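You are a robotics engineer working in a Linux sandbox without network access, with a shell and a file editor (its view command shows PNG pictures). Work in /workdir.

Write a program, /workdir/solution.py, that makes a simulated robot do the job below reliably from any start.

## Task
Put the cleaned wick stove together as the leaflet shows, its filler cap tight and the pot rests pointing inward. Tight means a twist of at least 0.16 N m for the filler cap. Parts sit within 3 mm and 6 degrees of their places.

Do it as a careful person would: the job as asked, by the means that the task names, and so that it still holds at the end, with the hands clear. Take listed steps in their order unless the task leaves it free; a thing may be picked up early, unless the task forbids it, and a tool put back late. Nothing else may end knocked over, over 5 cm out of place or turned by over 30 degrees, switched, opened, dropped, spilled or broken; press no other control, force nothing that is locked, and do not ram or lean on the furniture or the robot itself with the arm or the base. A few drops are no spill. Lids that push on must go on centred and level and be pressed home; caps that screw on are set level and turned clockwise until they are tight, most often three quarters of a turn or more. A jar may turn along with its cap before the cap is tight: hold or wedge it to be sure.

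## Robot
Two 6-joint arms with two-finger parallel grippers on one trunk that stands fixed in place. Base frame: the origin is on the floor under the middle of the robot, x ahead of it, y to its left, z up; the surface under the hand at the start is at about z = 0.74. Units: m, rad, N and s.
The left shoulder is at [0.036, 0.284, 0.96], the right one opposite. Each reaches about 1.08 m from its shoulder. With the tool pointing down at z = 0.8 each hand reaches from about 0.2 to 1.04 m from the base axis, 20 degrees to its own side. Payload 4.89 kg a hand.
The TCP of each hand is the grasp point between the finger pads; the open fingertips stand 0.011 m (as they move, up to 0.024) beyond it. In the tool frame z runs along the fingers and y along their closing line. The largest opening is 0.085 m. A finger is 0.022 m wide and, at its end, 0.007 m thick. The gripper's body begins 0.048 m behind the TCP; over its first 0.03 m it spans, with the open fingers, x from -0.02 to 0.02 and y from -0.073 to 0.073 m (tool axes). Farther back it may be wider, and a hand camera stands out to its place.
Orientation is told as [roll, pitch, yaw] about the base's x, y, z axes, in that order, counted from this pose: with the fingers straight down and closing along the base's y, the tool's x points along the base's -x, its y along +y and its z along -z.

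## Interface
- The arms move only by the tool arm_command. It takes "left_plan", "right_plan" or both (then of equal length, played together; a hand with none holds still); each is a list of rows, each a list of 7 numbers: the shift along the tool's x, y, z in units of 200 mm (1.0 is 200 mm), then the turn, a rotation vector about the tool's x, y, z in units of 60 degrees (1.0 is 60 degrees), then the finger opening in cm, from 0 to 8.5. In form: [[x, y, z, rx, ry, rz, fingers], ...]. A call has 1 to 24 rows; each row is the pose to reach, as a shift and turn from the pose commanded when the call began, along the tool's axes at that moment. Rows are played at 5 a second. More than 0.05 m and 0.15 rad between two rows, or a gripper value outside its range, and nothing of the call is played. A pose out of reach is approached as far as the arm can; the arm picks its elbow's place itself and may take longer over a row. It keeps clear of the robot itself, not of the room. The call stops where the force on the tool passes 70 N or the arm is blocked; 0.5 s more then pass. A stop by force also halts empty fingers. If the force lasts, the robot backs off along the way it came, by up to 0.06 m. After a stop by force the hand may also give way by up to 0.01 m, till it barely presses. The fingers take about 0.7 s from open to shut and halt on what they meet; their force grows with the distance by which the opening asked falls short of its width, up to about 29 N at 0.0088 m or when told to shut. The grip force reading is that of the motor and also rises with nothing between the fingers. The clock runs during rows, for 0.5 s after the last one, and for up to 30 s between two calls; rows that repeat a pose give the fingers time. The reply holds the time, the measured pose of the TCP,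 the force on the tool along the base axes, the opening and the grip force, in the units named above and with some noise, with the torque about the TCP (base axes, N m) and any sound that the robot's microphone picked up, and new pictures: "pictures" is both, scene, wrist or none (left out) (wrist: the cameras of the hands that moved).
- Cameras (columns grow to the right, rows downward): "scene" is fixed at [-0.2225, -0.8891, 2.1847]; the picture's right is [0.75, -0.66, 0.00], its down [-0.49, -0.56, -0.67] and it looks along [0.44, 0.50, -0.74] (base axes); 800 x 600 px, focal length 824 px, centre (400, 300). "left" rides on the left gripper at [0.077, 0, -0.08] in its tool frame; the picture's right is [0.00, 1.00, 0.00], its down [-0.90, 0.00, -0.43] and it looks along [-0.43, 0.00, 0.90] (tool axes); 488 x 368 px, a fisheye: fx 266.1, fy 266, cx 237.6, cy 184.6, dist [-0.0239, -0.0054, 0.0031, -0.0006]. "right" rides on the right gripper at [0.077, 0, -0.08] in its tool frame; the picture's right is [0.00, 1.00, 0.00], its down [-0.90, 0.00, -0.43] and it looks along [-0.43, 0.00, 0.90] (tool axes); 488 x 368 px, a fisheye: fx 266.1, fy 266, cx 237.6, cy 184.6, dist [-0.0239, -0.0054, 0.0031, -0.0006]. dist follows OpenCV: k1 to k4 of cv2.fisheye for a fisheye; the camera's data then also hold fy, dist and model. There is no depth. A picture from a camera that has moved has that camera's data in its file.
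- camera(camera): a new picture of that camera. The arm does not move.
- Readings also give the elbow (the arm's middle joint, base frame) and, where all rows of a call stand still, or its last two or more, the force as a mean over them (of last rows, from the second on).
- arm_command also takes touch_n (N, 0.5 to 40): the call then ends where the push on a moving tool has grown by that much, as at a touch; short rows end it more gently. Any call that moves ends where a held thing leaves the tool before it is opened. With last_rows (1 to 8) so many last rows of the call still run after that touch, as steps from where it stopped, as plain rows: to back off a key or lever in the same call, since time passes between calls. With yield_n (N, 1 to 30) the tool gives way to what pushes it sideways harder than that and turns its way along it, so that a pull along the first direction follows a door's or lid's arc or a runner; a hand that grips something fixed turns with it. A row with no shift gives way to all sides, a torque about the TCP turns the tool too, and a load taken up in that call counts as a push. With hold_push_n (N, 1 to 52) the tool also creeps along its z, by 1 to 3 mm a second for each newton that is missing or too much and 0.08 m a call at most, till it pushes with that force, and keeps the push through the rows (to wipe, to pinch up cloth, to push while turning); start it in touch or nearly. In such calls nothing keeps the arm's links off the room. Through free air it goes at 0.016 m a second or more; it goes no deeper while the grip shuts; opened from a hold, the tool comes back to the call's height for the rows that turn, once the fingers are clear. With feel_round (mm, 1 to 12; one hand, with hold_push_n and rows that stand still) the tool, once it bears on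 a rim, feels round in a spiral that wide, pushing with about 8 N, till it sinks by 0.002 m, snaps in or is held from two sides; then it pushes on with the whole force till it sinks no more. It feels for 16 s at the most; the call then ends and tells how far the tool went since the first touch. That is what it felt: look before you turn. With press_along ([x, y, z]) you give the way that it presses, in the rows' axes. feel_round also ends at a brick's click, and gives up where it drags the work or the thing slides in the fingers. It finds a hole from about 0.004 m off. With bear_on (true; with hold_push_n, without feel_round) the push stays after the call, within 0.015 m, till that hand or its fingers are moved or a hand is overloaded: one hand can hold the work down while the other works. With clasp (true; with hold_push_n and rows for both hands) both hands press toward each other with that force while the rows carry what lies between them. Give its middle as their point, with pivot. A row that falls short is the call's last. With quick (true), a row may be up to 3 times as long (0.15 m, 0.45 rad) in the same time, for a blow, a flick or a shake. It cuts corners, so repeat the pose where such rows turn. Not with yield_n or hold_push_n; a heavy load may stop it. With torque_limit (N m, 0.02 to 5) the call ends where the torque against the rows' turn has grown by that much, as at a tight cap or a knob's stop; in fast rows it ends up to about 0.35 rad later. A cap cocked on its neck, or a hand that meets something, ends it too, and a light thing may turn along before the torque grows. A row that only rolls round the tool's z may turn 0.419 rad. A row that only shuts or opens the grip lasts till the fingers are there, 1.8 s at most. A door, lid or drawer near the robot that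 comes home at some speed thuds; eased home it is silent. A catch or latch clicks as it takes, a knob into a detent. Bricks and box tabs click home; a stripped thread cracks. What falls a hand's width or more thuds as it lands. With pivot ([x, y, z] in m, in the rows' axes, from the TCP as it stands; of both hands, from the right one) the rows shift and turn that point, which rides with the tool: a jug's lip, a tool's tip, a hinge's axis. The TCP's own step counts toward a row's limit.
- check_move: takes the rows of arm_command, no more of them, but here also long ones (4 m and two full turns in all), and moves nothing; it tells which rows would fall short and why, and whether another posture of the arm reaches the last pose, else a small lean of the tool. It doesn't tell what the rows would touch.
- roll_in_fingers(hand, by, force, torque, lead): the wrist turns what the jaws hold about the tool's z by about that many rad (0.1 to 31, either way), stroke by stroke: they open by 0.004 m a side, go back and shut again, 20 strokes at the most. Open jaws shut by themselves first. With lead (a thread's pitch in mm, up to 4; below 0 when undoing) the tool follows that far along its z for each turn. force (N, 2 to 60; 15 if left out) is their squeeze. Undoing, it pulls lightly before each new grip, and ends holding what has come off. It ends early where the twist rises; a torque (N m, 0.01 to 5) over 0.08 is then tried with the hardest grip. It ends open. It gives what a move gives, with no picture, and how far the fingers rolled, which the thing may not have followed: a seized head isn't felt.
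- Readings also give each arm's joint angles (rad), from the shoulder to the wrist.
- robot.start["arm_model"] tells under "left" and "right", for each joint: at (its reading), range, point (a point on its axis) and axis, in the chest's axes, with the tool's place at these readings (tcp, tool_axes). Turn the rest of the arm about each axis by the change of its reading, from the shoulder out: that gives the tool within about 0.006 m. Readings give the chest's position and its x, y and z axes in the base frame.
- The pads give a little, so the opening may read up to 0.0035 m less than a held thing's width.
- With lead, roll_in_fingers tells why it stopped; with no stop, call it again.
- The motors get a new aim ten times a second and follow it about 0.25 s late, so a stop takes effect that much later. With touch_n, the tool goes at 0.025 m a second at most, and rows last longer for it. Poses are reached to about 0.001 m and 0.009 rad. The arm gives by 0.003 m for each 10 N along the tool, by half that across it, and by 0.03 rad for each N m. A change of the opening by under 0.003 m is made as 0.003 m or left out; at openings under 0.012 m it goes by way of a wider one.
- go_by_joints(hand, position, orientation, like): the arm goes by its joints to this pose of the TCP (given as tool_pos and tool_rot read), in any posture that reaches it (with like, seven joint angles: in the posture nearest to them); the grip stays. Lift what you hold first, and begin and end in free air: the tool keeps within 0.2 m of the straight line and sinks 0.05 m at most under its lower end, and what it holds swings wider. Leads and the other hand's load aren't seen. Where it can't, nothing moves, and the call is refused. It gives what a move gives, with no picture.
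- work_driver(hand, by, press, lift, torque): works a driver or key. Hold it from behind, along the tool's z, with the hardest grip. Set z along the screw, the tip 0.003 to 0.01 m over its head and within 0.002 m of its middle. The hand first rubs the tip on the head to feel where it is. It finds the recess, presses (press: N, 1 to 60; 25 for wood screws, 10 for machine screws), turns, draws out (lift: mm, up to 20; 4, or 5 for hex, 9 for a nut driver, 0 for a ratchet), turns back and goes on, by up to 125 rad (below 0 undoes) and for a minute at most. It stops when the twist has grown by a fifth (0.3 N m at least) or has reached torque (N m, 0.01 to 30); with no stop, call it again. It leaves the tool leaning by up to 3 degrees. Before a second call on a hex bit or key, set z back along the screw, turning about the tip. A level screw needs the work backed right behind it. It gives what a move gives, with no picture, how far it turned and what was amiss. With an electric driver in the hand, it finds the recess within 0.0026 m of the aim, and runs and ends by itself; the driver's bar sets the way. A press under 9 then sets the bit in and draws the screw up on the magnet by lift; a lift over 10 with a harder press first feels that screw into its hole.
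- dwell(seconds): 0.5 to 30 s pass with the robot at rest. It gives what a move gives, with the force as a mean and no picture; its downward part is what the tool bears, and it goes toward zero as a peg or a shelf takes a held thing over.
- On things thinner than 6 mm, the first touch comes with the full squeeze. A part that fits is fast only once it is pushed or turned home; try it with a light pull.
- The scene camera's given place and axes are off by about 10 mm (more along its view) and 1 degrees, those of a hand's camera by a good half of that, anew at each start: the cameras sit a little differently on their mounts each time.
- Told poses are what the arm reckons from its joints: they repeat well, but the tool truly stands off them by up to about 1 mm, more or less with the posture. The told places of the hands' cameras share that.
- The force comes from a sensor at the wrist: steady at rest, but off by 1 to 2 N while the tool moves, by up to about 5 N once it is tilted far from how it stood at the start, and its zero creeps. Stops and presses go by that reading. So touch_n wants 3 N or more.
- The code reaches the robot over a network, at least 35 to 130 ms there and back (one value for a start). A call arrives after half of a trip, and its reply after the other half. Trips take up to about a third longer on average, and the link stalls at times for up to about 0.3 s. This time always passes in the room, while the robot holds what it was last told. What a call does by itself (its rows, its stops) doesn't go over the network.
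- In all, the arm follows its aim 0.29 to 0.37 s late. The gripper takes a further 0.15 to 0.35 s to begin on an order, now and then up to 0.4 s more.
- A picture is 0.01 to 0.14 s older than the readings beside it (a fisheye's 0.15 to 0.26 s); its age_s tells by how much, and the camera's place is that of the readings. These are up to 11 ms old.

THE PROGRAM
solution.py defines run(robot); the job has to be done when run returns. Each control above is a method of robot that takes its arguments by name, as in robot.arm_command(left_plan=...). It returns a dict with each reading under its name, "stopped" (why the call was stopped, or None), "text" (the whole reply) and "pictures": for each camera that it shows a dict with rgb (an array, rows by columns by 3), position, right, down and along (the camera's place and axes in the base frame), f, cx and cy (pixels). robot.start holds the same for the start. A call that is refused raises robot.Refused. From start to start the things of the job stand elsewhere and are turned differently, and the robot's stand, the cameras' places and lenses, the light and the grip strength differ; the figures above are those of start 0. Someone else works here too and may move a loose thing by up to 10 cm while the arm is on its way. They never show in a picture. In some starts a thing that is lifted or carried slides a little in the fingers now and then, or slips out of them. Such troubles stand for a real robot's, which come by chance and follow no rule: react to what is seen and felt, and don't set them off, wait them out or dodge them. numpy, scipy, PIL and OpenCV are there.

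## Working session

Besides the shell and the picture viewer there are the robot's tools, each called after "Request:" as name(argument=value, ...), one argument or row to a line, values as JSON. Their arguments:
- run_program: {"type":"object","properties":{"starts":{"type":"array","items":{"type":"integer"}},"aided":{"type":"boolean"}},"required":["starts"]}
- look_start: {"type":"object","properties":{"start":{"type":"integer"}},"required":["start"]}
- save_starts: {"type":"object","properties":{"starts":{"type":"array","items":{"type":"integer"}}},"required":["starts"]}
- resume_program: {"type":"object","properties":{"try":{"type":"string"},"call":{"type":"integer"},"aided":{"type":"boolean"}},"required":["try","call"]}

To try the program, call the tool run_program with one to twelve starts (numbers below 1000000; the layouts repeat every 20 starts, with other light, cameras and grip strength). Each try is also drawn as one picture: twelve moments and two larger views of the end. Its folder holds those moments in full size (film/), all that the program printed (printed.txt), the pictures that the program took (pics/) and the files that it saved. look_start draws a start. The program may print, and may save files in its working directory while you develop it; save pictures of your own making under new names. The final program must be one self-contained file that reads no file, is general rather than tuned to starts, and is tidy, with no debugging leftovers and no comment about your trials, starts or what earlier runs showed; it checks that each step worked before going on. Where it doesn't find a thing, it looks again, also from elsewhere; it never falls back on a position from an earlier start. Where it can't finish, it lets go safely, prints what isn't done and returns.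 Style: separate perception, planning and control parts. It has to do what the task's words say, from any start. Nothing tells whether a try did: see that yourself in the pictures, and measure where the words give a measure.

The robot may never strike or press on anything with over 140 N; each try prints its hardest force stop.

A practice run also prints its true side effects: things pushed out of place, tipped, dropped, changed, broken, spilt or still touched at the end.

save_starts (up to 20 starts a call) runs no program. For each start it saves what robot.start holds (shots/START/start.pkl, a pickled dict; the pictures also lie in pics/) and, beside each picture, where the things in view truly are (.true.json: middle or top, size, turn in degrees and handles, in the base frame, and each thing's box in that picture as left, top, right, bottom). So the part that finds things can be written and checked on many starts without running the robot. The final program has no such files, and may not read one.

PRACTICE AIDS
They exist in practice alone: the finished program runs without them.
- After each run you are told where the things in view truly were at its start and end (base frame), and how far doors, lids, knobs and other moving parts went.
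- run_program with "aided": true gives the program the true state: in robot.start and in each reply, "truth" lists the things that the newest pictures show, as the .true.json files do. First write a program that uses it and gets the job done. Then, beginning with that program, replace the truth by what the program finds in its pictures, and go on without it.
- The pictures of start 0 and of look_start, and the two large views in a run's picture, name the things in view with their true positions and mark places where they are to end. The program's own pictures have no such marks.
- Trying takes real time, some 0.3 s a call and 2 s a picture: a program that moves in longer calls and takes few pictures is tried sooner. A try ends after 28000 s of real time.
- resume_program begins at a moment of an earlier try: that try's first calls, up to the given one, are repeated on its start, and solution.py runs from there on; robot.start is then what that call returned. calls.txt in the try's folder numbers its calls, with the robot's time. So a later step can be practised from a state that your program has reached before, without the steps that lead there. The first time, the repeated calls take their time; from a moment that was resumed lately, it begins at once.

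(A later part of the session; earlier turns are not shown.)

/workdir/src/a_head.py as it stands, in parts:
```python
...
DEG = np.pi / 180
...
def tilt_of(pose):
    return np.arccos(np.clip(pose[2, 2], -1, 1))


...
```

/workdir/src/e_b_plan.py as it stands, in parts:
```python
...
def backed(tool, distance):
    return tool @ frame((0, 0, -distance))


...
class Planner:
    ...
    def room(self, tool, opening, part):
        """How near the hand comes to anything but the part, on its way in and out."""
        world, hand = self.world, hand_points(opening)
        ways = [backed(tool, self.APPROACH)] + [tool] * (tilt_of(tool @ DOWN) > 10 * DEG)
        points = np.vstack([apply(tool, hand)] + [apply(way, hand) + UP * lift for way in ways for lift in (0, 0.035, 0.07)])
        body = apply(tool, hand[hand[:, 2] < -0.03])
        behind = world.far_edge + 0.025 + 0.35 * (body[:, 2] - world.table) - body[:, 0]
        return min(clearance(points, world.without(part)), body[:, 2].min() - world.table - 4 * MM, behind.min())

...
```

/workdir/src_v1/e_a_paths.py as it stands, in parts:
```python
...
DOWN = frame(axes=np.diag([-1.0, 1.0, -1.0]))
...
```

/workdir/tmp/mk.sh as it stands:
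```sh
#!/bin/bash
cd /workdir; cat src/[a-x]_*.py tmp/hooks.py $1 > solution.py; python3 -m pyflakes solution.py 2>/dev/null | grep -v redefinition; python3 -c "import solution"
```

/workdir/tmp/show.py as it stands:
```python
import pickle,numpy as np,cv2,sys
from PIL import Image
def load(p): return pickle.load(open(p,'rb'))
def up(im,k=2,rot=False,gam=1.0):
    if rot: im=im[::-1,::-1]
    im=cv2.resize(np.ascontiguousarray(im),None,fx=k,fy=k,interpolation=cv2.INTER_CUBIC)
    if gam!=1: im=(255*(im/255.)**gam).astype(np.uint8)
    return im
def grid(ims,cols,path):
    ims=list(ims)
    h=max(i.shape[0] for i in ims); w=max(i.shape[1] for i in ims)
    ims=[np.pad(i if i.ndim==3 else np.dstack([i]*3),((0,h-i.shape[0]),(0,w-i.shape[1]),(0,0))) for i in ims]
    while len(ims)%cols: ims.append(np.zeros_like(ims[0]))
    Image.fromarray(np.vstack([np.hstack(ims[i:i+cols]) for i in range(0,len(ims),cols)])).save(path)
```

```bash
cd /workdir; cat src/c_fit.py src/d_search.py src/d_world.py
```

```text
# ======================================================================================
# Perception
# ======================================================================================

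class Mount:
    """How a hand camera truly sits, relative to the place that the robot tells."""

    def __init__(self):
        self.pose = np.eye(4)


class Picture:
    """A fisheye picture of a hand camera, with the state of that hand."""

    def __init__(self, data, mount, tool, opening):
        self.mount, self.tool, self.opening = mount, tool, opening
        axes = np.column_stack([data["right"], data["down"], data["along"]])
        self.told = frame(data["position"], Rotation.from_matrix(axes).as_matrix())
        self.focal = np.array([data["f"], data.get("fy", data["f"])])
        self.centre = np.array([data["cx"], data["cy"]])
        self.distortion = np.r_[np.asarray(data.get("dist", np.zeros(4)))[::-1], 1.0]
        self.colour = cv2.GaussianBlur(np.sqrt(np.asarray(data["rgb"], np.float32) / 255 + 0.02), (0, 0), 0.7)
        self.size = np.array(self.colour.shape[1::-1])
        self.hand = hand_bodies(opening)

    @property
    def pose(self):
        return self.told @ self.mount.pose

    @property
    def eye(self):
        return self.pose[:3, 3]

    def project(self, points):
        local = apply(inverse(self.pose), points)
        across = np.hypot(local[..., 0], local[..., 1]) + 1e-12
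        angle = np.arctan2(across, local[..., 2])
        scale = angle * np.polyval(self.distortion, np.minimum(angle ** 2, 2.0)) / across
        return local[..., :2] * scale[..., None] * self.focal + self.centre

    def rays(self, pixels):
        """Unit vectors, in the base's axes, toward what the pixels show."""
        plane = (pixels - self.centre) / self.focal
        angle = reach = np.linalg.norm(plane, axis=-1, keepdims=True)
        for _ in range(3):
            angle = reach / np.polyval(self.distortion, angle ** 2)
        return np.concatenate([unit(plane) * np.sin(angle), np.cos(angle)], -1) @ self.pose[:3, :3].T

    def shows(self, points):
        """Which points lie within the picture and aren't behind the hand itself."""
        pixels = self.project(points)
        inside = np.all((pixels > 5) & (pixels < self.size - 6), axis=-1)
        inside &= np.linalg.norm((pixels - self.centre) / self.focal, axis=-1) < 0.98
        start = apply(inverse(self.tool), points)
        step = apply(inverse(self.tool), self.eye) - start
        return inside & ~np.any([body.cuts(start, step, 1.5 * MM) for body in self.hand], axis=0)

    def sample(self, pixels, image=None):
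        pixels = pixels.astype(np.float32)
        return cv2.remap(self.colour if image is None else image, pixels[..., 0], pixels[..., 1],
                         cv2.INTER_LINEAR if image is None else cv2.INTER_NEAREST, borderMode=cv2.BORDER_REPLICATE)


class Thing:
    """A shape at a pose in the base frame; it may ride on a carrier, which is another thing or an arm."""

    def __init__(self, shape, pose):
        self.shape, self.carrier, self.local = shape, None, pose

    @property
    def pose(self):
        return self.carrier.pose @ self.local if self.carrier else self.local

    @pose.setter
    def pose(self, pose):
        self.local = inverse(self.carrier.pose) @ pose if self.carrier else pose

    @property
    def position(self):
        return self.pose[:3, 3]

    @property
    def outline(self):
        return apply(self.pose, self.shape.points)

    def ride(self, carrier):
        pose, self.carrier = self.pose, carrier
        self.pose = pose

    def lineage(self):
        """The thing itself and the things beneath that carry it."""
        return [self] + (self.carrier.lineage() if isinstance(self.carrier, Thing) else [])

    def hides(self, points, eye, margin):
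        back = inverse(self.pose)
        return self.shape.hides(apply(back, points), apply(back, eye), margin)

    def distance(self, points):
        return self.shape.distance(apply(inverse(self.pose), points))

    def overlaps(self, others):
        if self.shape is TRAY:
            return any(np.linalg.norm(other.position - self.position) < 0.23
                       for other in others if other.shape in (TRAY, TANK) and other is not self)
        points = self.outline
        points = points[points[:, 2] >= min(points[:, 2].min() + 3 * MM, points[:, 2].max() - MM)]
        return any(np.mean(other.distance(points) < 0.5 * MM) > 0.15 for other in others if other is not self)


def may_hide(front, back, eye):
    """A quick test, seen from above, of whether a thing lies anywhere near the sight line to another."""
    sight, aside = (back.position - eye)[:2], (front.position - eye)[:2]
    nearest = sight * np.clip(aside @ sight / (sight @ sight + 1e-9), 0, 1)
    slack = 0.02 + 0.1 * (np.sin(tilt_of(front.pose)) + np.sin(tilt_of(back.pose)))
    return np.linalg.norm(aside - nearest) < front.shape.radius + back.shape.radius + slack


class EdgeMatch:
    """The visible edge points of a thing in a picture, each paired with a nearby image edge."""

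    STEP = 0.5
    FAINT = 0.009

    def __init__(self, thing, picture, others, reach):
        points, tangents = thing.shape.edges(apply(inverse(thing.pose), picture.eye))
        points, tangents = apply(thing.pose, points), tangents @ thing.pose[:3, :3].T
        seen = picture.shows(points) & ~thing.hides(points, picture.eye, -0.3 * MM)
        seen &= np.abs((unit(points - picture.eye) * tangents).sum(1)) < 0.96
        for other in others:
            if other is not thing and seen.any() and may_hide(other, thing, picture.eye):
                seen &= ~other.hides(points, picture.eye, 1.0 * MM)
        self.points = points[seen]
        self.pixels = picture.project(self.points)
        along = unit(picture.project(self.points + tangents[seen] * 1e-4) - self.pixels)
        self.normals = along[:, ::-1] * [1, -1]
        self.gaps, self.weights = np.zeros(0), np.zeros(0)
        if len(self.points):
            self._search(picture, along, reach)

    def _search(self, picture, along, reach):
        places = np.arange(-np.ceil(reach) - 1.5, np.ceil(reach) + 1.6, self.STEP)
        probes = self.pixels[:, None] + places[:, None] * self.normals[:, None]
        before, middle, after = (picture.sample(probes + k * along[:, None]) for k in (-1.5, 0, 1.5))
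        profile = (before + middle + after) / 3
        slope = np.linalg.norm(profile[:, 3:] - profile[:, :-3], axis=2) / (3 * self.STEP)
        sideways = np.linalg.norm(after - before, axis=2) / 3
        places = (places[3:] + places[:-3])[1:-1] / 2
        low, peak, high = slope[:, :-2], slope[:, 1:-1], slope[:, 2:]
        strength = np.maximum(peak - sideways[:, 2:-3], 0) * ((peak >= low) & (peak > high))
        strength = strength ** 2 / (strength ** 2 + self.FAINT ** 2) * (strength / 0.1 + 1e-9) ** 0.2
        best = np.argmax(strength * np.exp(-(places / reach) ** 2), axis=1)
        rows = np.arange(len(best))
        low, peak, high = low[rows, best], peak[rows, best], high[rows, best]
        self.gaps = places[best] + self.STEP * np.clip((high - low) / (4 * peak - 2 * low - 2 * high + 1e-9), -1, 1)
        self.weights = np.minimum(strength[rows, best], 1)

    def support(self, slack):
        """How many of the points have an image edge just where they should."""
        return float(np.sum(self.weights * np.exp(-(self.gaps / slack) ** 2)))

    def slopes(self, picture):
        """Pixels across the edge for each metre that a point moves along the base's axes."""
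        moved = picture.project(self.points[:, None] + np.eye(3) * 1e-5) - self.pixels[:, None]
        return (moved * self.normals[:, None]).sum(2) / 1e-5


def freedom(across=0.0, height=0.0, tilt=0.0, yaw=0.0):
    """How far a pose may be expected to lie off its first guess."""
    return np.maximum([across, across, height, tilt, tilt, yaw], 1e-6)


def riders(thing, scene, apart=()):
    """The thing and all that moves with it, save the things that are set apart and their riders."""
    return [thing] + [other for other in scene if other is not thing
                      and next((link for link in other.lineage() if link is thing or link in apart), None) is thing]


def fit(freedoms, pictures, scene=(), reaches=(4, 3, 2, 1.5, 1.5), mount=None):
    """Moves the things (keys of freedoms), and the mount if given, till their edges match the pictures."""
    things = sorted(freedoms, key=lambda thing: len(thing.lineage()))
    scene = things + [other for other in scene if other not in freedoms]
    guesses = [thing.pose for thing in things]
    spreads = np.concatenate([freedoms[thing] for thing in things] + [[6 * MM] * 3 + [0.7 * DEG] * 3] * bool(mount))
    for reach in reaches:
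        rows, gaps, weights = [], [], []
        for index, thing in enumerate(things):
            for member, picture in itertools.product(riders(thing, scene, things), pictures):
                match = EdgeMatch(member, picture, scene, reach)
                slopes = match.slopes(picture)
                row = np.zeros((len(slopes), len(spreads)))
                row[:, 6 * index:6 * index + 6] = np.c_[slopes, np.cross(match.points - thing.position, slopes)]
                if mount:
                    row[:, -6:] = -np.c_[slopes @ picture.told[:3, :3],
                                         np.cross(match.points - picture.eye, slopes) @ picture.told[:3, :3]]
                rows.append(row)
                gaps.append(match.gaps)
                weights.append(match.weights)
        rows, gaps, weights = np.vstack(rows) * spreads, np.concatenate(gaps), np.concatenate(weights)
        poses = [thing.pose for thing in things]
        drift = [offset(guess, pose) for guess, pose in zip(guesses, poses)]
        drift = np.concatenate(drift + ([offset(np.eye(4), mount.pose)] if mount else [])) / spreads
        step = np.zeros(len(spreads))
        for scale in (reach, reach / 2, reach / 3, reach / 3):
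            trust = 0.3 * weights / (1 + ((gaps - rows @ step) / scale) ** 2)
            step = np.linalg.solve(rows.T @ (rows * trust[:, None]) + np.eye(len(step)), rows.T @ (trust * gaps) - drift)
        step *= spreads
        for index, thing in enumerate(things):
            thing.pose = nudged(poses[index], step[6 * index:6 * index + 6])
        if mount:
            mount.pose = nudged(mount.pose, step[-6:])


def evidence(thing, pictures, scene=(), slack=1.2):
    """How many edge points of a thing and its riders are in view, and how many the pictures confirm."""
    matches = [EdgeMatch(member, picture, scene, 1.25 * slack) for member in riders(thing, scene) for picture in pictures]
    return sum(len(match.gaps) for match in matches), sum(match.support(slack) for match in matches)


def agreement(thing, pictures, scene=(), slack=1.2):
    in_view, confirmed = evidence(thing, pictures, scene, slack)
    return confirmed / (in_view + 10)


def spin(thing, pictures, scene):
    """Turns a nearly round thing about its axis to where its few marks match best."""
    start, ratings = thing.pose, []
    poses = [start @ upright((0, 0, 0), angle) for angle in np.arange(0, thing.shape.period, 3 * DEG)]
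    for thing.pose in poses:
        ratings.append(agreement(thing, pictures, scene, slack=3.0))
    thing.pose = poses[int(np.argmax(ratings))]


def pairs(vectors):
    """The six different products of a vector's components."""
    return vectors[..., [0, 1, 2, 0, 0, 1]] * vectors[..., [0, 1, 2, 1, 2, 2]]


def grain(picture):
    """For each pixel: which directions in space would run along its edge, how much its colour
    stands out from the ground around, and whether it shows the room at all."""
    dx, dy = (cv2.Sobel(picture.colour, cv2.CV_32F, *order, scale=1 / 8) for order in ((1, 0), (0, 1)))
    xx, yy, xy = (cv2.GaussianBlur((a * b).sum(2), (0, 0), 1.4) for a, b in ((dx, dx), (dy, dy), (dx, dy)))
    strength = np.hypot(xx - yy, 2 * xy) / (xx + yy + 0.016 ** 2)
    angle = np.arctan2(2 * xy, xx - yy)[..., None] / 2
    rays = picture.rays(np.dstack(np.meshgrid(*map(np.arange, picture.size))))
    along = unit(np.gradient(rays, axis=0) * np.cos(angle) - np.gradient(rays, axis=1) * np.sin(angle))
    clear = picture.shows(picture.eye + 0.3 * rays.reshape(-1, 3)).reshape(strength.shape)
    tensor = (pairs(along) - pairs(np.cross(rays, along))) * [1, 1, 1, 2, 2, 2] * (strength * clear)[..., None]
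    ground = cv2.medianBlur((picture.colour * 250).astype(np.uint8), 45) / 250
    spot = np.minimum(np.linalg.norm(picture.colour - ground, axis=2) / 0.2, 1)
    return np.dstack([tensor, spot * clear, clear]).astype(np.float32)


class Search:
    """Finds things anywhere in a patch of the table by the edges on which several pictures agree."""

    CELL = 3 * MM
    BORDER = 70

    def __init__(self, pictures, low, high):
        self.pictures, self.grains = pictures, [grain(picture) for picture in pictures]
        self.low = np.array(low[:2])
        self.count = ((np.array(high[:2]) - self.low) / self.CELL).astype(int)
        cells = np.dstack(np.meshgrid(*(np.arange(-self.BORDER, n + self.BORDER) for n in self.count), indexing="ij"))
        self.places = self.low + cells * self.CELL
        self.levels = {}

    def _level(self, index):
        if index not in self.levels:
            points = np.dstack([self.places, np.full(self.places.shape[:2], index * self.CELL)])
            total = sum(picture.sample(picture.project(points), image)
                        for picture, image in zip(self.pictures, self.grains))
            self.levels[index] = np.moveaxis(total[..., :-1] / (total[..., -1:] + 0.7), 2, 0).copy()
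        return self.levels[index]

    def _mean(self, points, weights):
        """The weighted channels at the points, as their mean for each place to which they may be shifted."""
        total = np.zeros(self.count, np.float32)
        for (i, j, k), row in zip(np.round(points / self.CELL).astype(int) + [self.BORDER, self.BORDER, 0], weights):
            level = self._level(k)[:, i:i + self.count[0], j:j + self.count[1]]
            for channel in np.flatnonzero(np.abs(row) > 0.05):
                total += np.float32(row[channel]) * level[channel]
        return total / len(points)

    def _scores(self, shape, axes, height):
        pose = frame(UP * height, axes)
        seen = np.flatnonzero(~shape.hides(shape.points, axes.T @ [-0.1, 0.0, 0.4], -0.3 * MM))
        seen = seen[np.linspace(0, len(seen) - 1, min(len(seen), 64)).astype(int)]
        scores = self._mean(apply(pose, shape.points[seen]), pairs(shape.tangents[seen] @ axes.T))
        if len(shape.core):
            scores *= 0.2 + self._mean(apply(pose, shape.core), [np.eye(7)[6]] * len(shape.core))
        return scores

    def guesses(self, shape, choices, others, count):
        """The likeliest poses that leave room for the other things; a choice is a pair of axes and height."""
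        best, chosen = np.full(self.count, -1, np.float32), np.zeros(self.count, int)
        for index, stance in enumerate(choices):
            scores = self._scores(shape, *stance)
            chosen[scores > best] = index
            best = np.maximum(best, scores)
        peaks = np.argwhere(best == cv2.dilate(best, np.ones((5, 5))))
        found = []
        for cell in sorted(map(tuple, peaks), key=lambda cell: -best[cell])[:30 * count]:
            axes, height = choices[chosen[cell]]
            thing = Thing(shape, frame(np.r_[self.low + np.array(cell) * self.CELL, height], axes))
            if len(found) < count and not thing.overlaps(others):
                found.append(thing)
        return found

    def find(self, shape, choices, others):
        """The best matching thing of that shape and its agreement with the pictures."""
        level = all(axes[2, 2] > 0.999 for axes, _ in choices)
        loose = freedom(5 * MM, 3 * MM, 0 if level else 6 * DEG, 6 * DEG if shape.period or not level else 0)
        things = self.guesses(shape, choices, others, 16 if len(shape.core) else 5)
        rated = []
        for keep, reaches in ((3, (4, 2)), (1, (4, 3, 2, 1.5, 1.5))):
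            for thing in things:
                if keep == 1 and shape in (TANK, PLATE):
                    spin(thing, self.pictures, others)
                fit({thing: loose}, self.pictures, others, reaches)
            rated = [(thing, agreement(thing, self.pictures, others)) for thing in things if not thing.overlaps(others)]
            rated = sorted(rated, key=lambda pair: -pair[1])[:keep]
            things = [thing for thing, rating in rated if rating > 0.6 * rated[0][1]]
        return rated[0] if rated else (None, 0.0)


def stances(shape, grounds, tilt=(0, 0, 0)):
    """Axes and heights of a shape that lies on each ground at that tilt; what looks nearly round takes one yaw."""
    axes = turn(np.array(tilt) * DEG)
    points = shape.points @ axes.T
    yaws = np.arange(0, np.pi * (1 if shape is TRAY else 2), 0.007 / np.hypot(*points[:, :2].T).max())
    if shape not in (REST, TRAY) and abs(axes[2, 2]) > 0.99:
        yaws = [0.0]
    sunk = points[:, 2].min() if any(tilt) else 0.0
    return [(turn(UP * yaw) @ axes, ground - sunk) for yaw in yaws for ground in grounds]


def calibrate(mount, pictures, sightings):
    """Finds a camera's mount and the tank from where the tank seems to stand in each of several pictures."""
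    clearest, best = max(sightings, key=lambda sighting: sighting[1])
    trusted = [(picture, tank) for picture, (tank, rating) in zip(pictures, sightings) if rating > 0.75 * best]
    rows = np.vstack([np.c_[np.eye(3), -picture.told[:3, :3]] for picture, _ in trusted])
    seeming = np.concatenate([tank.position for _, tank in trusted])
    solution = np.linalg.solve(rows.T @ rows + np.diag([0, 0, 0, 1, 1, 1]) * 0.02, rows.T @ seeming)
    tank, mount.pose = Thing(TANK, upright(solution[:3], yaw_of(clearest.pose))), shifted(mount.pose, solution[3:])
    fit({tank: freedom(10 * MM, 10 * MM, 0, 3 * DEG)}, pictures, (), (8, 6, 5, 4, 3, 2, 1.5, 1.5, 1.5), mount)
    return tank


def slightly(thing):
    """The freedom of a thing that should still lie where it was seen."""
    turnable = thing.shape.period or tilt_of(thing.pose) > 20 * DEG
    return freedom(3 * MM, MM, DEG * (thing.shape is not TRAY), 2 * DEG * bool(turnable))


class World:
    """What is known of the things on the table."""

    STOCK = [PLATE, SHIELD, LARGE, SMALL, TRAY, TRAY, SPREADER, CAP, REST, REST, REST]
    LOW, HIGH = np.array([0.22, -0.62]), np.array([0.92, 0.72])
    GONE, PLAUSIBLE, SURE = 0.34, 0.42, 0.56

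    def __init__(self):
        self.things, self.tank, self.table = [], None, 0.74

    # ---- what is believed ----

    def loose(self, shape):
        return [thing for thing in self.things if thing.shape is shape and not thing.carrier]

    def seated(self, shape):
        return [thing for thing in self.things if thing.shape is shape and isinstance(thing.carrier, Thing)]

    def without(self, part):
        return [thing for thing in self.things if thing is not part]

    def missing(self):
        shapes = list(self.STOCK)
        for thing in self.things:
            if thing.shape in shapes:
                shapes.remove(thing.shape)
        return shapes

    def base_of(self, step):
        return self.tank if step.base is TANK else self.seated(step.base)[0]

    def free_seats(self, step):
        return [seat for seat in step.seats
                if all(np.linalg.norm(thing.local[:3, 3] - seat[:3, 3]) > 0.02 for thing in self.seated(step.shape))]

    @property
    def far_edge(self):
        """Where the work ends; the leaflet stands behind that."""
        return 0.135 + max(thing.position[0] for thing in self.loose(TRAY) + [self.tank])

    # ---- matching it with pictures ----

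    def rating(self, thing, pictures):
        return agreement(thing, pictures, self.things)

    def refine(self, freedoms, pictures, reaches=(6, 4, 3, 2, 1.5, 1.5)):
        fit(freedoms, pictures, self.things, reaches)

    def confirm(self, thing, pictures, looseness):
        """Refits a thing where it's believed to be; gives how well that matches, and keeps it if it does."""
        before = thing.pose
        self.refine({thing: looseness}, pictures)
        rating = self.rating(thing, pictures)
        if rating < self.GONE:
            thing.pose = before
        return rating

    def sight_tank(self, picture, low=LOW, high=HIGH):
        """Where the bare tank seems to stand in one picture, whose camera may not be calibrated yet."""
        return Search([picture], low, high).find(TANK, stances(TANK, self.table + np.array([-0.01, 0, 0.01])), [])

    def set_tank(self, tank):
        if not self.tank:
            self.tank = tank
            self.things.append(tank)
        self.tank.pose, self.table = tank.pose, tank.position[2]

    def follow_tank(self, pictures):
        """Keeps up with the tank and all that sits on it, which may have been shifted."""
        tank, start, looseness = self.tank, self.tank.pose, freedom(4 * MM, MM, 0, 2 * DEG)
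        self.refine({tank: looseness}, pictures)
        tries = [(self.rating(tank, pictures), tank.pose)]
        if tries[0][0] < self.SURE:
            tank.pose = start
            lead = next((thing for shape in (PLATE, SHIELD, LARGE) for thing in self.seated(shape)), tank)
            search = Search(pictures, tank.position - 0.15, tank.position + 0.15)
            found, _ = search.find(lead.shape, [(lead.pose[:3, :3], lead.position[2])], [])
            tank.pose = shifted(start, (found.position - lead.position) * [1, 1, 0])
            spin(tank, pictures, self.things)
            self.refine({tank: looseness}, pictures, (8, 6, 4, 3, 2, 1.5, 1.5))
            if np.linalg.norm(tank.position - start[:3, 3]) < 0.15 and abs(tank.position[2] - self.table) < 4 * MM:
                tries.append((self.rating(tank, pictures) - 0.04, tank.pose))
        rating, pose = max(tries, key=lambda pair: pair[0])
        tank.pose = pose if rating >= self.PLAUSIBLE else start
        return rating >= self.PLAUSIBLE

    def follow_tank_if_seen(self, pictures):
        return evidence(self.tank, pictures, self.things)[0] < 300 or self.follow_tank(pictures)

    def follow_held(self, part, pictures):
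        """Refits a held part, which may have slid down in the fingers."""
        start, tries = part.pose, []
        looseness = freedom(3 * MM, 5 * MM, 4 * DEG, 3 * DEG * bool(part.shape.period or tilt_of(start) > 20 * DEG))
        for slide in (0, 5 * MM, 10 * MM):
            part.pose = shifted(start, -UP * slide)
            self.refine({part: looseness}, pictures, (8, 6, 4, 3, 2, 1.5, 1.5))
            tries.append((self.rating(part, pictures) - 0.02 * bool(slide), part.pose))
            if tries[-1][0] >= self.SURE:
                break
        rating, pose = max(tries, key=lambda pair: pair[0])
        part.pose = pose if rating >= self.GONE else start
        return rating >= self.GONE

    def forget_moved(self, pictures, bar=GONE):
        """Drops the loose things that should show well in the pictures but don't; tells if a part was among them."""
        gone = [thing for thing in self.without(self.tank) if not thing.carrier
                and evidence(thing, pictures, self.things)[0] > 0.4 * len(thing.shape.points)
                and self.confirm(thing, pictures, slightly(thing)) < bar]
        self.things = [thing for thing in self.things if thing not in gone]
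        return any(thing.shape is not TRAY for thing in gone)

    def find_on_seat(self, step, pictures):
        """The part on or just above a free seat, if the pictures are explained better with it than without."""
        def explained(scene):
            in_view, confirmed = evidence(self.tank, pictures, scene)
            return confirmed - self.GONE * in_view

        base, best = self.base_of(step), (None, 0.0)
        for seat, height in itertools.product(self.free_seats(step), (0, step.entry)):
            part = Thing(step.shape, shifted(base.pose @ seat, UP * height))
            self.refine({part: freedom(3 * MM, 4 * MM, 4 * DEG, 3 * DEG * bool(step.shape.period))}, pictures)
            part.ride(base)
            if explained(self.things + [part]) > explained(self.things):
                best = max(best, (part, self.rating(part, pictures)), key=lambda pair: pair[1])
            part.ride(None)
        return best

    def find_missing(self, pictures, low, high, step=None):
        """Looks for the things that aren't known; for the part of the given step also where it may have fallen."""
        search = Search(pictures, np.maximum(low, self.LOW), np.minimum(high, self.HIGH))
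        for shape in self.missing():
            ground = [self.table + 2 * MM * (shape is not TRAY)]
            finds = [search.find(shape, stances(shape, ground), self.things)]
            if step and shape is step.shape and finds[0][1] < self.SURE + 0.06:
                finds.append(self.find_on_seat(step, pictures))
                finds += [search.find(shape, stances(shape, ground, tilt), self.things) for tilt in shape.falls]
            note("finds", shape.name, *[f"{pv(t.pose)} {r:.2f}" for t, r in finds if t])
            thing, rating = max(finds, key=lambda pair: pair[1])
            if rating >= self.PLAUSIBLE:
                self.things.append(thing)
```

```bash
cd /workdir; cat tmp/hooks.py tmp/t_plan.py tmp/n.sh tmp/dev.py; nproc
```

```text
# ---- development hooks ----
import time, pickle, sys, traceback, inspect
T0=time.time(); LOG=[]; NOTES=[]; CUR={}
np.set_printoptions(precision=1,suppress=True,linewidth=200)
def pv(p): return np.r_[p[:3,3]*1000,Rotation.from_matrix(p[:3,:3]).as_rotvec()/DEG]
def note(*a):
    NOTES.append(f"{CUR.get('t',0):6.1f} r{time.time()-T0:.0f}/{time.process_time():.0f} c{CUR.get('n',0)} p{len(LOG)-1} "+' '.join('%.2f'%x if isinstance(x,float) else str(x) for x in a))
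def snap():
    A=CUR.get('A')
    if A and LOG: LOG[-1]['things']=[(t.shape.name,t.pose.copy(),'arm' if isinstance(t.carrier,Arm) else 'base' if t.carrier else None) for t in A.world.things]
_pic=Arm.picture
def _picture(self):
    snap(); CUR['n']=CUR.get('n',0)+1
    r=self.robot.camera(camera=self.side); d=r['pictures'][self.side]
    tag='/'.join(f.function for f in inspect.stack()[1:4][::-1])
    LOG.append(dict(data={k:v for k,v in d.items() if k!='rgb'},png=cv2.imencode('.png',d['rgb'])[1],tool=self.pose,opening=self.opening,mount=self.mount.pose.copy(),tag=tag,side=self.side,truth=r.get('truth')))
    return Picture(d,self.mount,self.pose,self.opening)
Arm.picture=_picture
_rd=Arm._read
def _read(self,reply):
    s=_rd(self,reply); 
    if 'pictures' in reply and reply is not self.robot.start: CUR['n']=CUR.get('n',0)+1
    CUR['t']=reply['t']
    heard=[l for l in reply['text'].split('\n') if 'heard' in l or 'short' in l]
    if s or heard: note('   stop',self.side,pv(self.pose@DOWN),'w',self.opening*1000,'F',self.force,'Tz',float(self.torque[2]),(s or '')[:90],heard)
    return s
Arm._read=_read
_ini=Assembler.__init__
def _init(self,robot): _ini(self,robot); CUR['A']=self
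Assembler.__init__=_init
_rat=World.rating
def _rating(self,thing,pictures):
    r=_rat(self,thing,pictures); f=inspect.stack()[1].function
    note('      rate',f,thing.shape.name,pv(thing.pose),r); return r
World.rating=_rating
_fm=World.find_missing
def _find(self,*a,**k):
    n=len(self.things); _fm(self,*a,**k)
    for t in self.things[n:]: note('  found',t.shape.name,pv(t.pose),agreement(t,a[0],self.things))
World.find_missing=_find
_sb=Setback.__init__
def _sbi(self,m): Exception.__init__(self,m); note('SETBACK',m)
Setback.__init__=_sbi
_run=run
def run(robot):
    try: _run(robot)
    finally:
        snap(); pickle.dump(LOG,open('log.pkl','wb')); open('notes.txt','w').write('\n'.join(NOTES))

Assembler.ATTEMPTS=4
exec(open('tmp/dev.py').read())
import json,time
def note(*a): pass
def world_of(s):
    W=World(); T={}
    for f in glob.glob(f'/workdir/shots/{s}/pics/*.true.json'):
        for t in json.load(open(f))['things']: T[(t['name'],tuple(t['centre']))]=t
    for (n,c),t in T.items():
        sh=SHAPES.get('tray' if 'tray' in n else n)
        if not sh: continue
        yaw=(t['yaw']+(0 if sh is REST else 90))*DEG; p=np.r_[c[:2],t['foot_top_z'][0]]
        if sh is REST: p=p+0.012*heading(yaw)
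        if sh is PLATE: p=p-0.010*heading(yaw)
        th=Thing(sh,upright(p,yaw))
        if sh is TANK: W.set_tank(th)
        else: W.things.append(th)
    return W
if __name__=='__main__':
  for s in range(20):
    W=world_of(s); P=Planner(W); out=[]; t0=time.time()
    for st in LEAFLET:
        if not W.loose(st.shape): out.append('--'); continue
        tr=P.plan(st)
        if tr is None: out.append('NONE'); break
        out.append(f"{tr.side[0]}{tr.cost:.1f}"+('D' if tr.spot is not None else ''))
        b=W.base_of(st); tr.part.pose=b.pose@(tr.seat if tr.seat is not None else W.free_seats(st)[0]); tr.part.ride(b)
    print(s,out,'%.1fs'%(time.time()-t0))
#!/bin/bash
# notes digest: n.sh run start
f=$(ls /workdir/runs/$(printf %03d $1)_start${2:-*}/notes.txt)
grep -v "rate confirm \(heat\|large\|small\|flame\|pot\|tray\|top\|filler\|stove\)" $f | grep -v "rate calibrate" | sed 's/stopped in row.*as much as.*/touch/; s/  */ /g' | cut -c1-${3:-150}
import os; os.environ['OMP_NUM_THREADS']='1'; os.environ['OPENBLAS_NUM_THREADS']='1'
import sys,glob; sys.path.insert(0,'/workdir/tmp')
from show import *
for _f in sorted(glob.glob('/workdir/src/[a-x]_*.py')): exec(compile(open(_f).read(),_f,'exec'),globals())
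np.set_printoptions(precision=2,suppress=True,linewidth=160)
def toolpose(pos,rot): return frame(pos,Rotation.from_euler('xyz',rot).as_matrix()@np.diag([-1.,1,-1]))
def draw(pic,things,k=2,others=(),gam=0.7,crop=None):
    im=cv2.resize(pic.colour,None,fx=k,fy=k,interpolation=cv2.INTER_CUBIC); im=(255*np.clip(im,0,1)**(2*gam)).astype(np.uint8); allp=[]
    for t in things:
        m=EdgeMatch(t,pic,list(things)+list(others),1.5); allp.append(m.pixels)
        for p,g,w in zip(m.pixels,m.gaps,m.weights):
            q=(p+0.5)*k-0.5; good=w>0.4 and abs(g)<1
            cv2.circle(im,(int(q[0]*16),int(q[1]*16)),16,(0,255,0) if good else (255,0,255),-1,cv2.LINE_AA,4)
    if crop and len(allp[0]):
        c=((allp[0].min(0)+allp[0].max(0))/2*k).astype(int); x=int(np.clip(c[0]-crop//2,0,max(0,im.shape[1]-crop))); y=int(np.clip(c[1]-crop//2,0,max(0,im.shape[0]-crop)))
        im=im[y:y+crop,x:x+crop]
    return np.ascontiguousarray(im[::-1,::-1])
def pv(p): return np.r_[p[:3,3]*1000,Rotation.from_matrix(p[:3,:3]).as_rotvec()/DEG]
SHAPES={s.name:s for s in (TANK,PLATE,REST,TRAY,SMALL,LARGE,SHIELD,SPREADER,CAP)}
class Log:
    def __init__(self,run,start=None):
        self.dir=glob.glob(f'/workdir/runs/{run:03d}_start{"*" if start is None else start}')[0]; self.L=load(self.dir+'/log.pkl')
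    def __len__(self): return len(self.L)
    def __getitem__(self,i):
        e=self.L[i]; M=Mount(); M.pose=e['mount']; d=dict(e['data'])
        if 'png' in e: d['rgb']=cv2.imdecode(e['png'],1)
        p=Picture(d,M,e['tool'],e['opening']); p.rgb=d['rgb']; p.e=e; p.i=i
        p.things=[Thing(SHAPES[t[0]],t[1]) for t in e.get('things',[])]; return p
logpics=Log
def lab(im,t): im=np.ascontiguousarray(im); cv2.putText(im,str(t),(5,im.shape[0]-8),0,0.6,(255,255,0),2); return im

def sheet(run,start,idx,k=1,cols=3,marks=True,path='/workdir/tmp/a.png'):
    L=Log(run,start); ims=[]
    for i in idx:
        p=L[i]; im=draw(p,p.things,k) if marks and p.things else up(p.rgb,k,True,0.75); ims.append(lab(im,f"{i} {p.e['tag'][-40:]}"))
    grid(ims,cols,path)
2
```

```bash
cd /workdir; python3 - <<'E'
p='src/e_b_plan.py'; s=open(p).read()
s=s.replace("""        ways = [backed(tool, self.APPROACH)] + [tool] * (tilt_of(tool @ DOWN) > 10 * DEG)
""","""        ways = [backed(tool, self.APPROACH)] + ([tool] if tilt_of(tool @ DOWN) > 10 * DEG else [])
""")
open(p,'w').write(s)
E
time python3 tmp/t_plan.py
```

```text
0 ['r1.4', 'r0.0', 'r0.1', 'r0.0', 'r0.0', 'l0.2', 'l0.9', 'l1.0', 'l1.5'] 1.3s
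1 ['r0.3', 'l0.0', 'l0.3', 'l0.0', 'r0.7', 'l0.1', 'l0.8', 'l0.9', 'l1.7'] 1.4s
2 ['r1.4', 'l0.2', 'r0.3', 'l0.0', 'r0.2', 'l0.2', 'l0.8', 'l0.9', 'l1.5'] 1.3s
3 ['r1.4', 'l0.1', 'r0.2', 'l0.0', 'r0.1', 'l0.2', 'l0.7', 'l0.9', 'l1.5'] 1.3s
4 ['r0.1', 'r0.0', 'r0.1', 'r0.0', 'r0.0', 'l0.2', 'l0.7', 'l1.0', 'l1.0'] 1.4s
5 ['r1.6', 'r0.2', 'r0.3', 'l0.1', 'r0.1', 'l0.2', 'l0.9', 'l1.2', 'l1.4'] 1.4s
6 ['r0.1', 'l0.1', 'r0.1', 'l0.0', 'r0.0', 'l0.2', 'l0.7', 'l0.9', 'l1.4'] 1.3s
7 ['r2.4', 'l0.1', 'r0.1', 'r0.1', 'r0.0', 'l0.2', 'l0.6', 'l0.8', 'l1.5'] 1.4s
8 ['r1.4', 'l0.0', 'r0.2', 'l0.0', 'r0.2', 'l0.2', 'l0.8', 'l0.9', 'l1.6'] 1.3s
9 ['r0.1', 'l0.1', 'r0.2', 'l0.0', 'r0.1', 'l0.2', 'l0.8', 'l0.9', 'l1.5'] 1.4s
10 ['r1.9', 'r0.3', 'r0.3', 'r0.3', 'r0.1', 'l0.3', 'l0.8', 'l1.2', 'l1.5'] 1.3s
11 ['r1.5', 'l0.1', 'r0.2', 'l0.0', 'r0.1', 'l0.2', 'l0.8', 'l0.9', 'l1.6'] 1.4s
12 ['r0.0', 'r0.0', 'r0.1', 'r0.0', 'r0.0', 'l0.2', 'l0.8', 'r1.1', 'l1.4'] 1.4s
13 ['r0.1', 'r0.1', 'r0.1', 'r0.0', 'r0.0', 'l0.3', 'l0.9', 'l1.2', 'l1.5'] 1.3s
14 ['r2.5', 'l0.0', 'l0.3', 'l0.2', 'r0.2', 'l0.2', 'l0.7', 'l0.9', 'l1.6'] 1.4s
15 ['r1.6', 'l0.3', 'l0.8', 'l0.2', 'r0.7', 'l0.3', 'l0.9', 'l1.2', 'l1.6'] 1.4s
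16 ['r0.2', 'l0.1', 'r0.2', 'l0.0', 'r0.1', 'l0.2', 'l0.8', 'l0.9', 'l1.6'] 1.4s
17 ['r0.0', 'r0.2', 'r0.2', 'l0.0', 'r0.1', 'l0.2', 'l0.9', 'l1.1', 'l1.4'] 1.4s
18 ['r1.4', 'l0.1', 'r0.1', 'r0.1', 'r0.0', 'l0.2', 'l0.8', 'l0.9', 'l1.5'] 1.4s
19 ['r1.4', 'l0.0', 'r0.1', 'r0.1', 'r0.0', 'l0.2', 'l0.8', 'l0.9', 'l1.5'] 1.4s
real	0m27.709s
user	0m27.526s
sys	0m0.144s
```

```bash
cd /workdir; tmp/mk.sh; cp -r src src_v2
```

```text
(no output)
```

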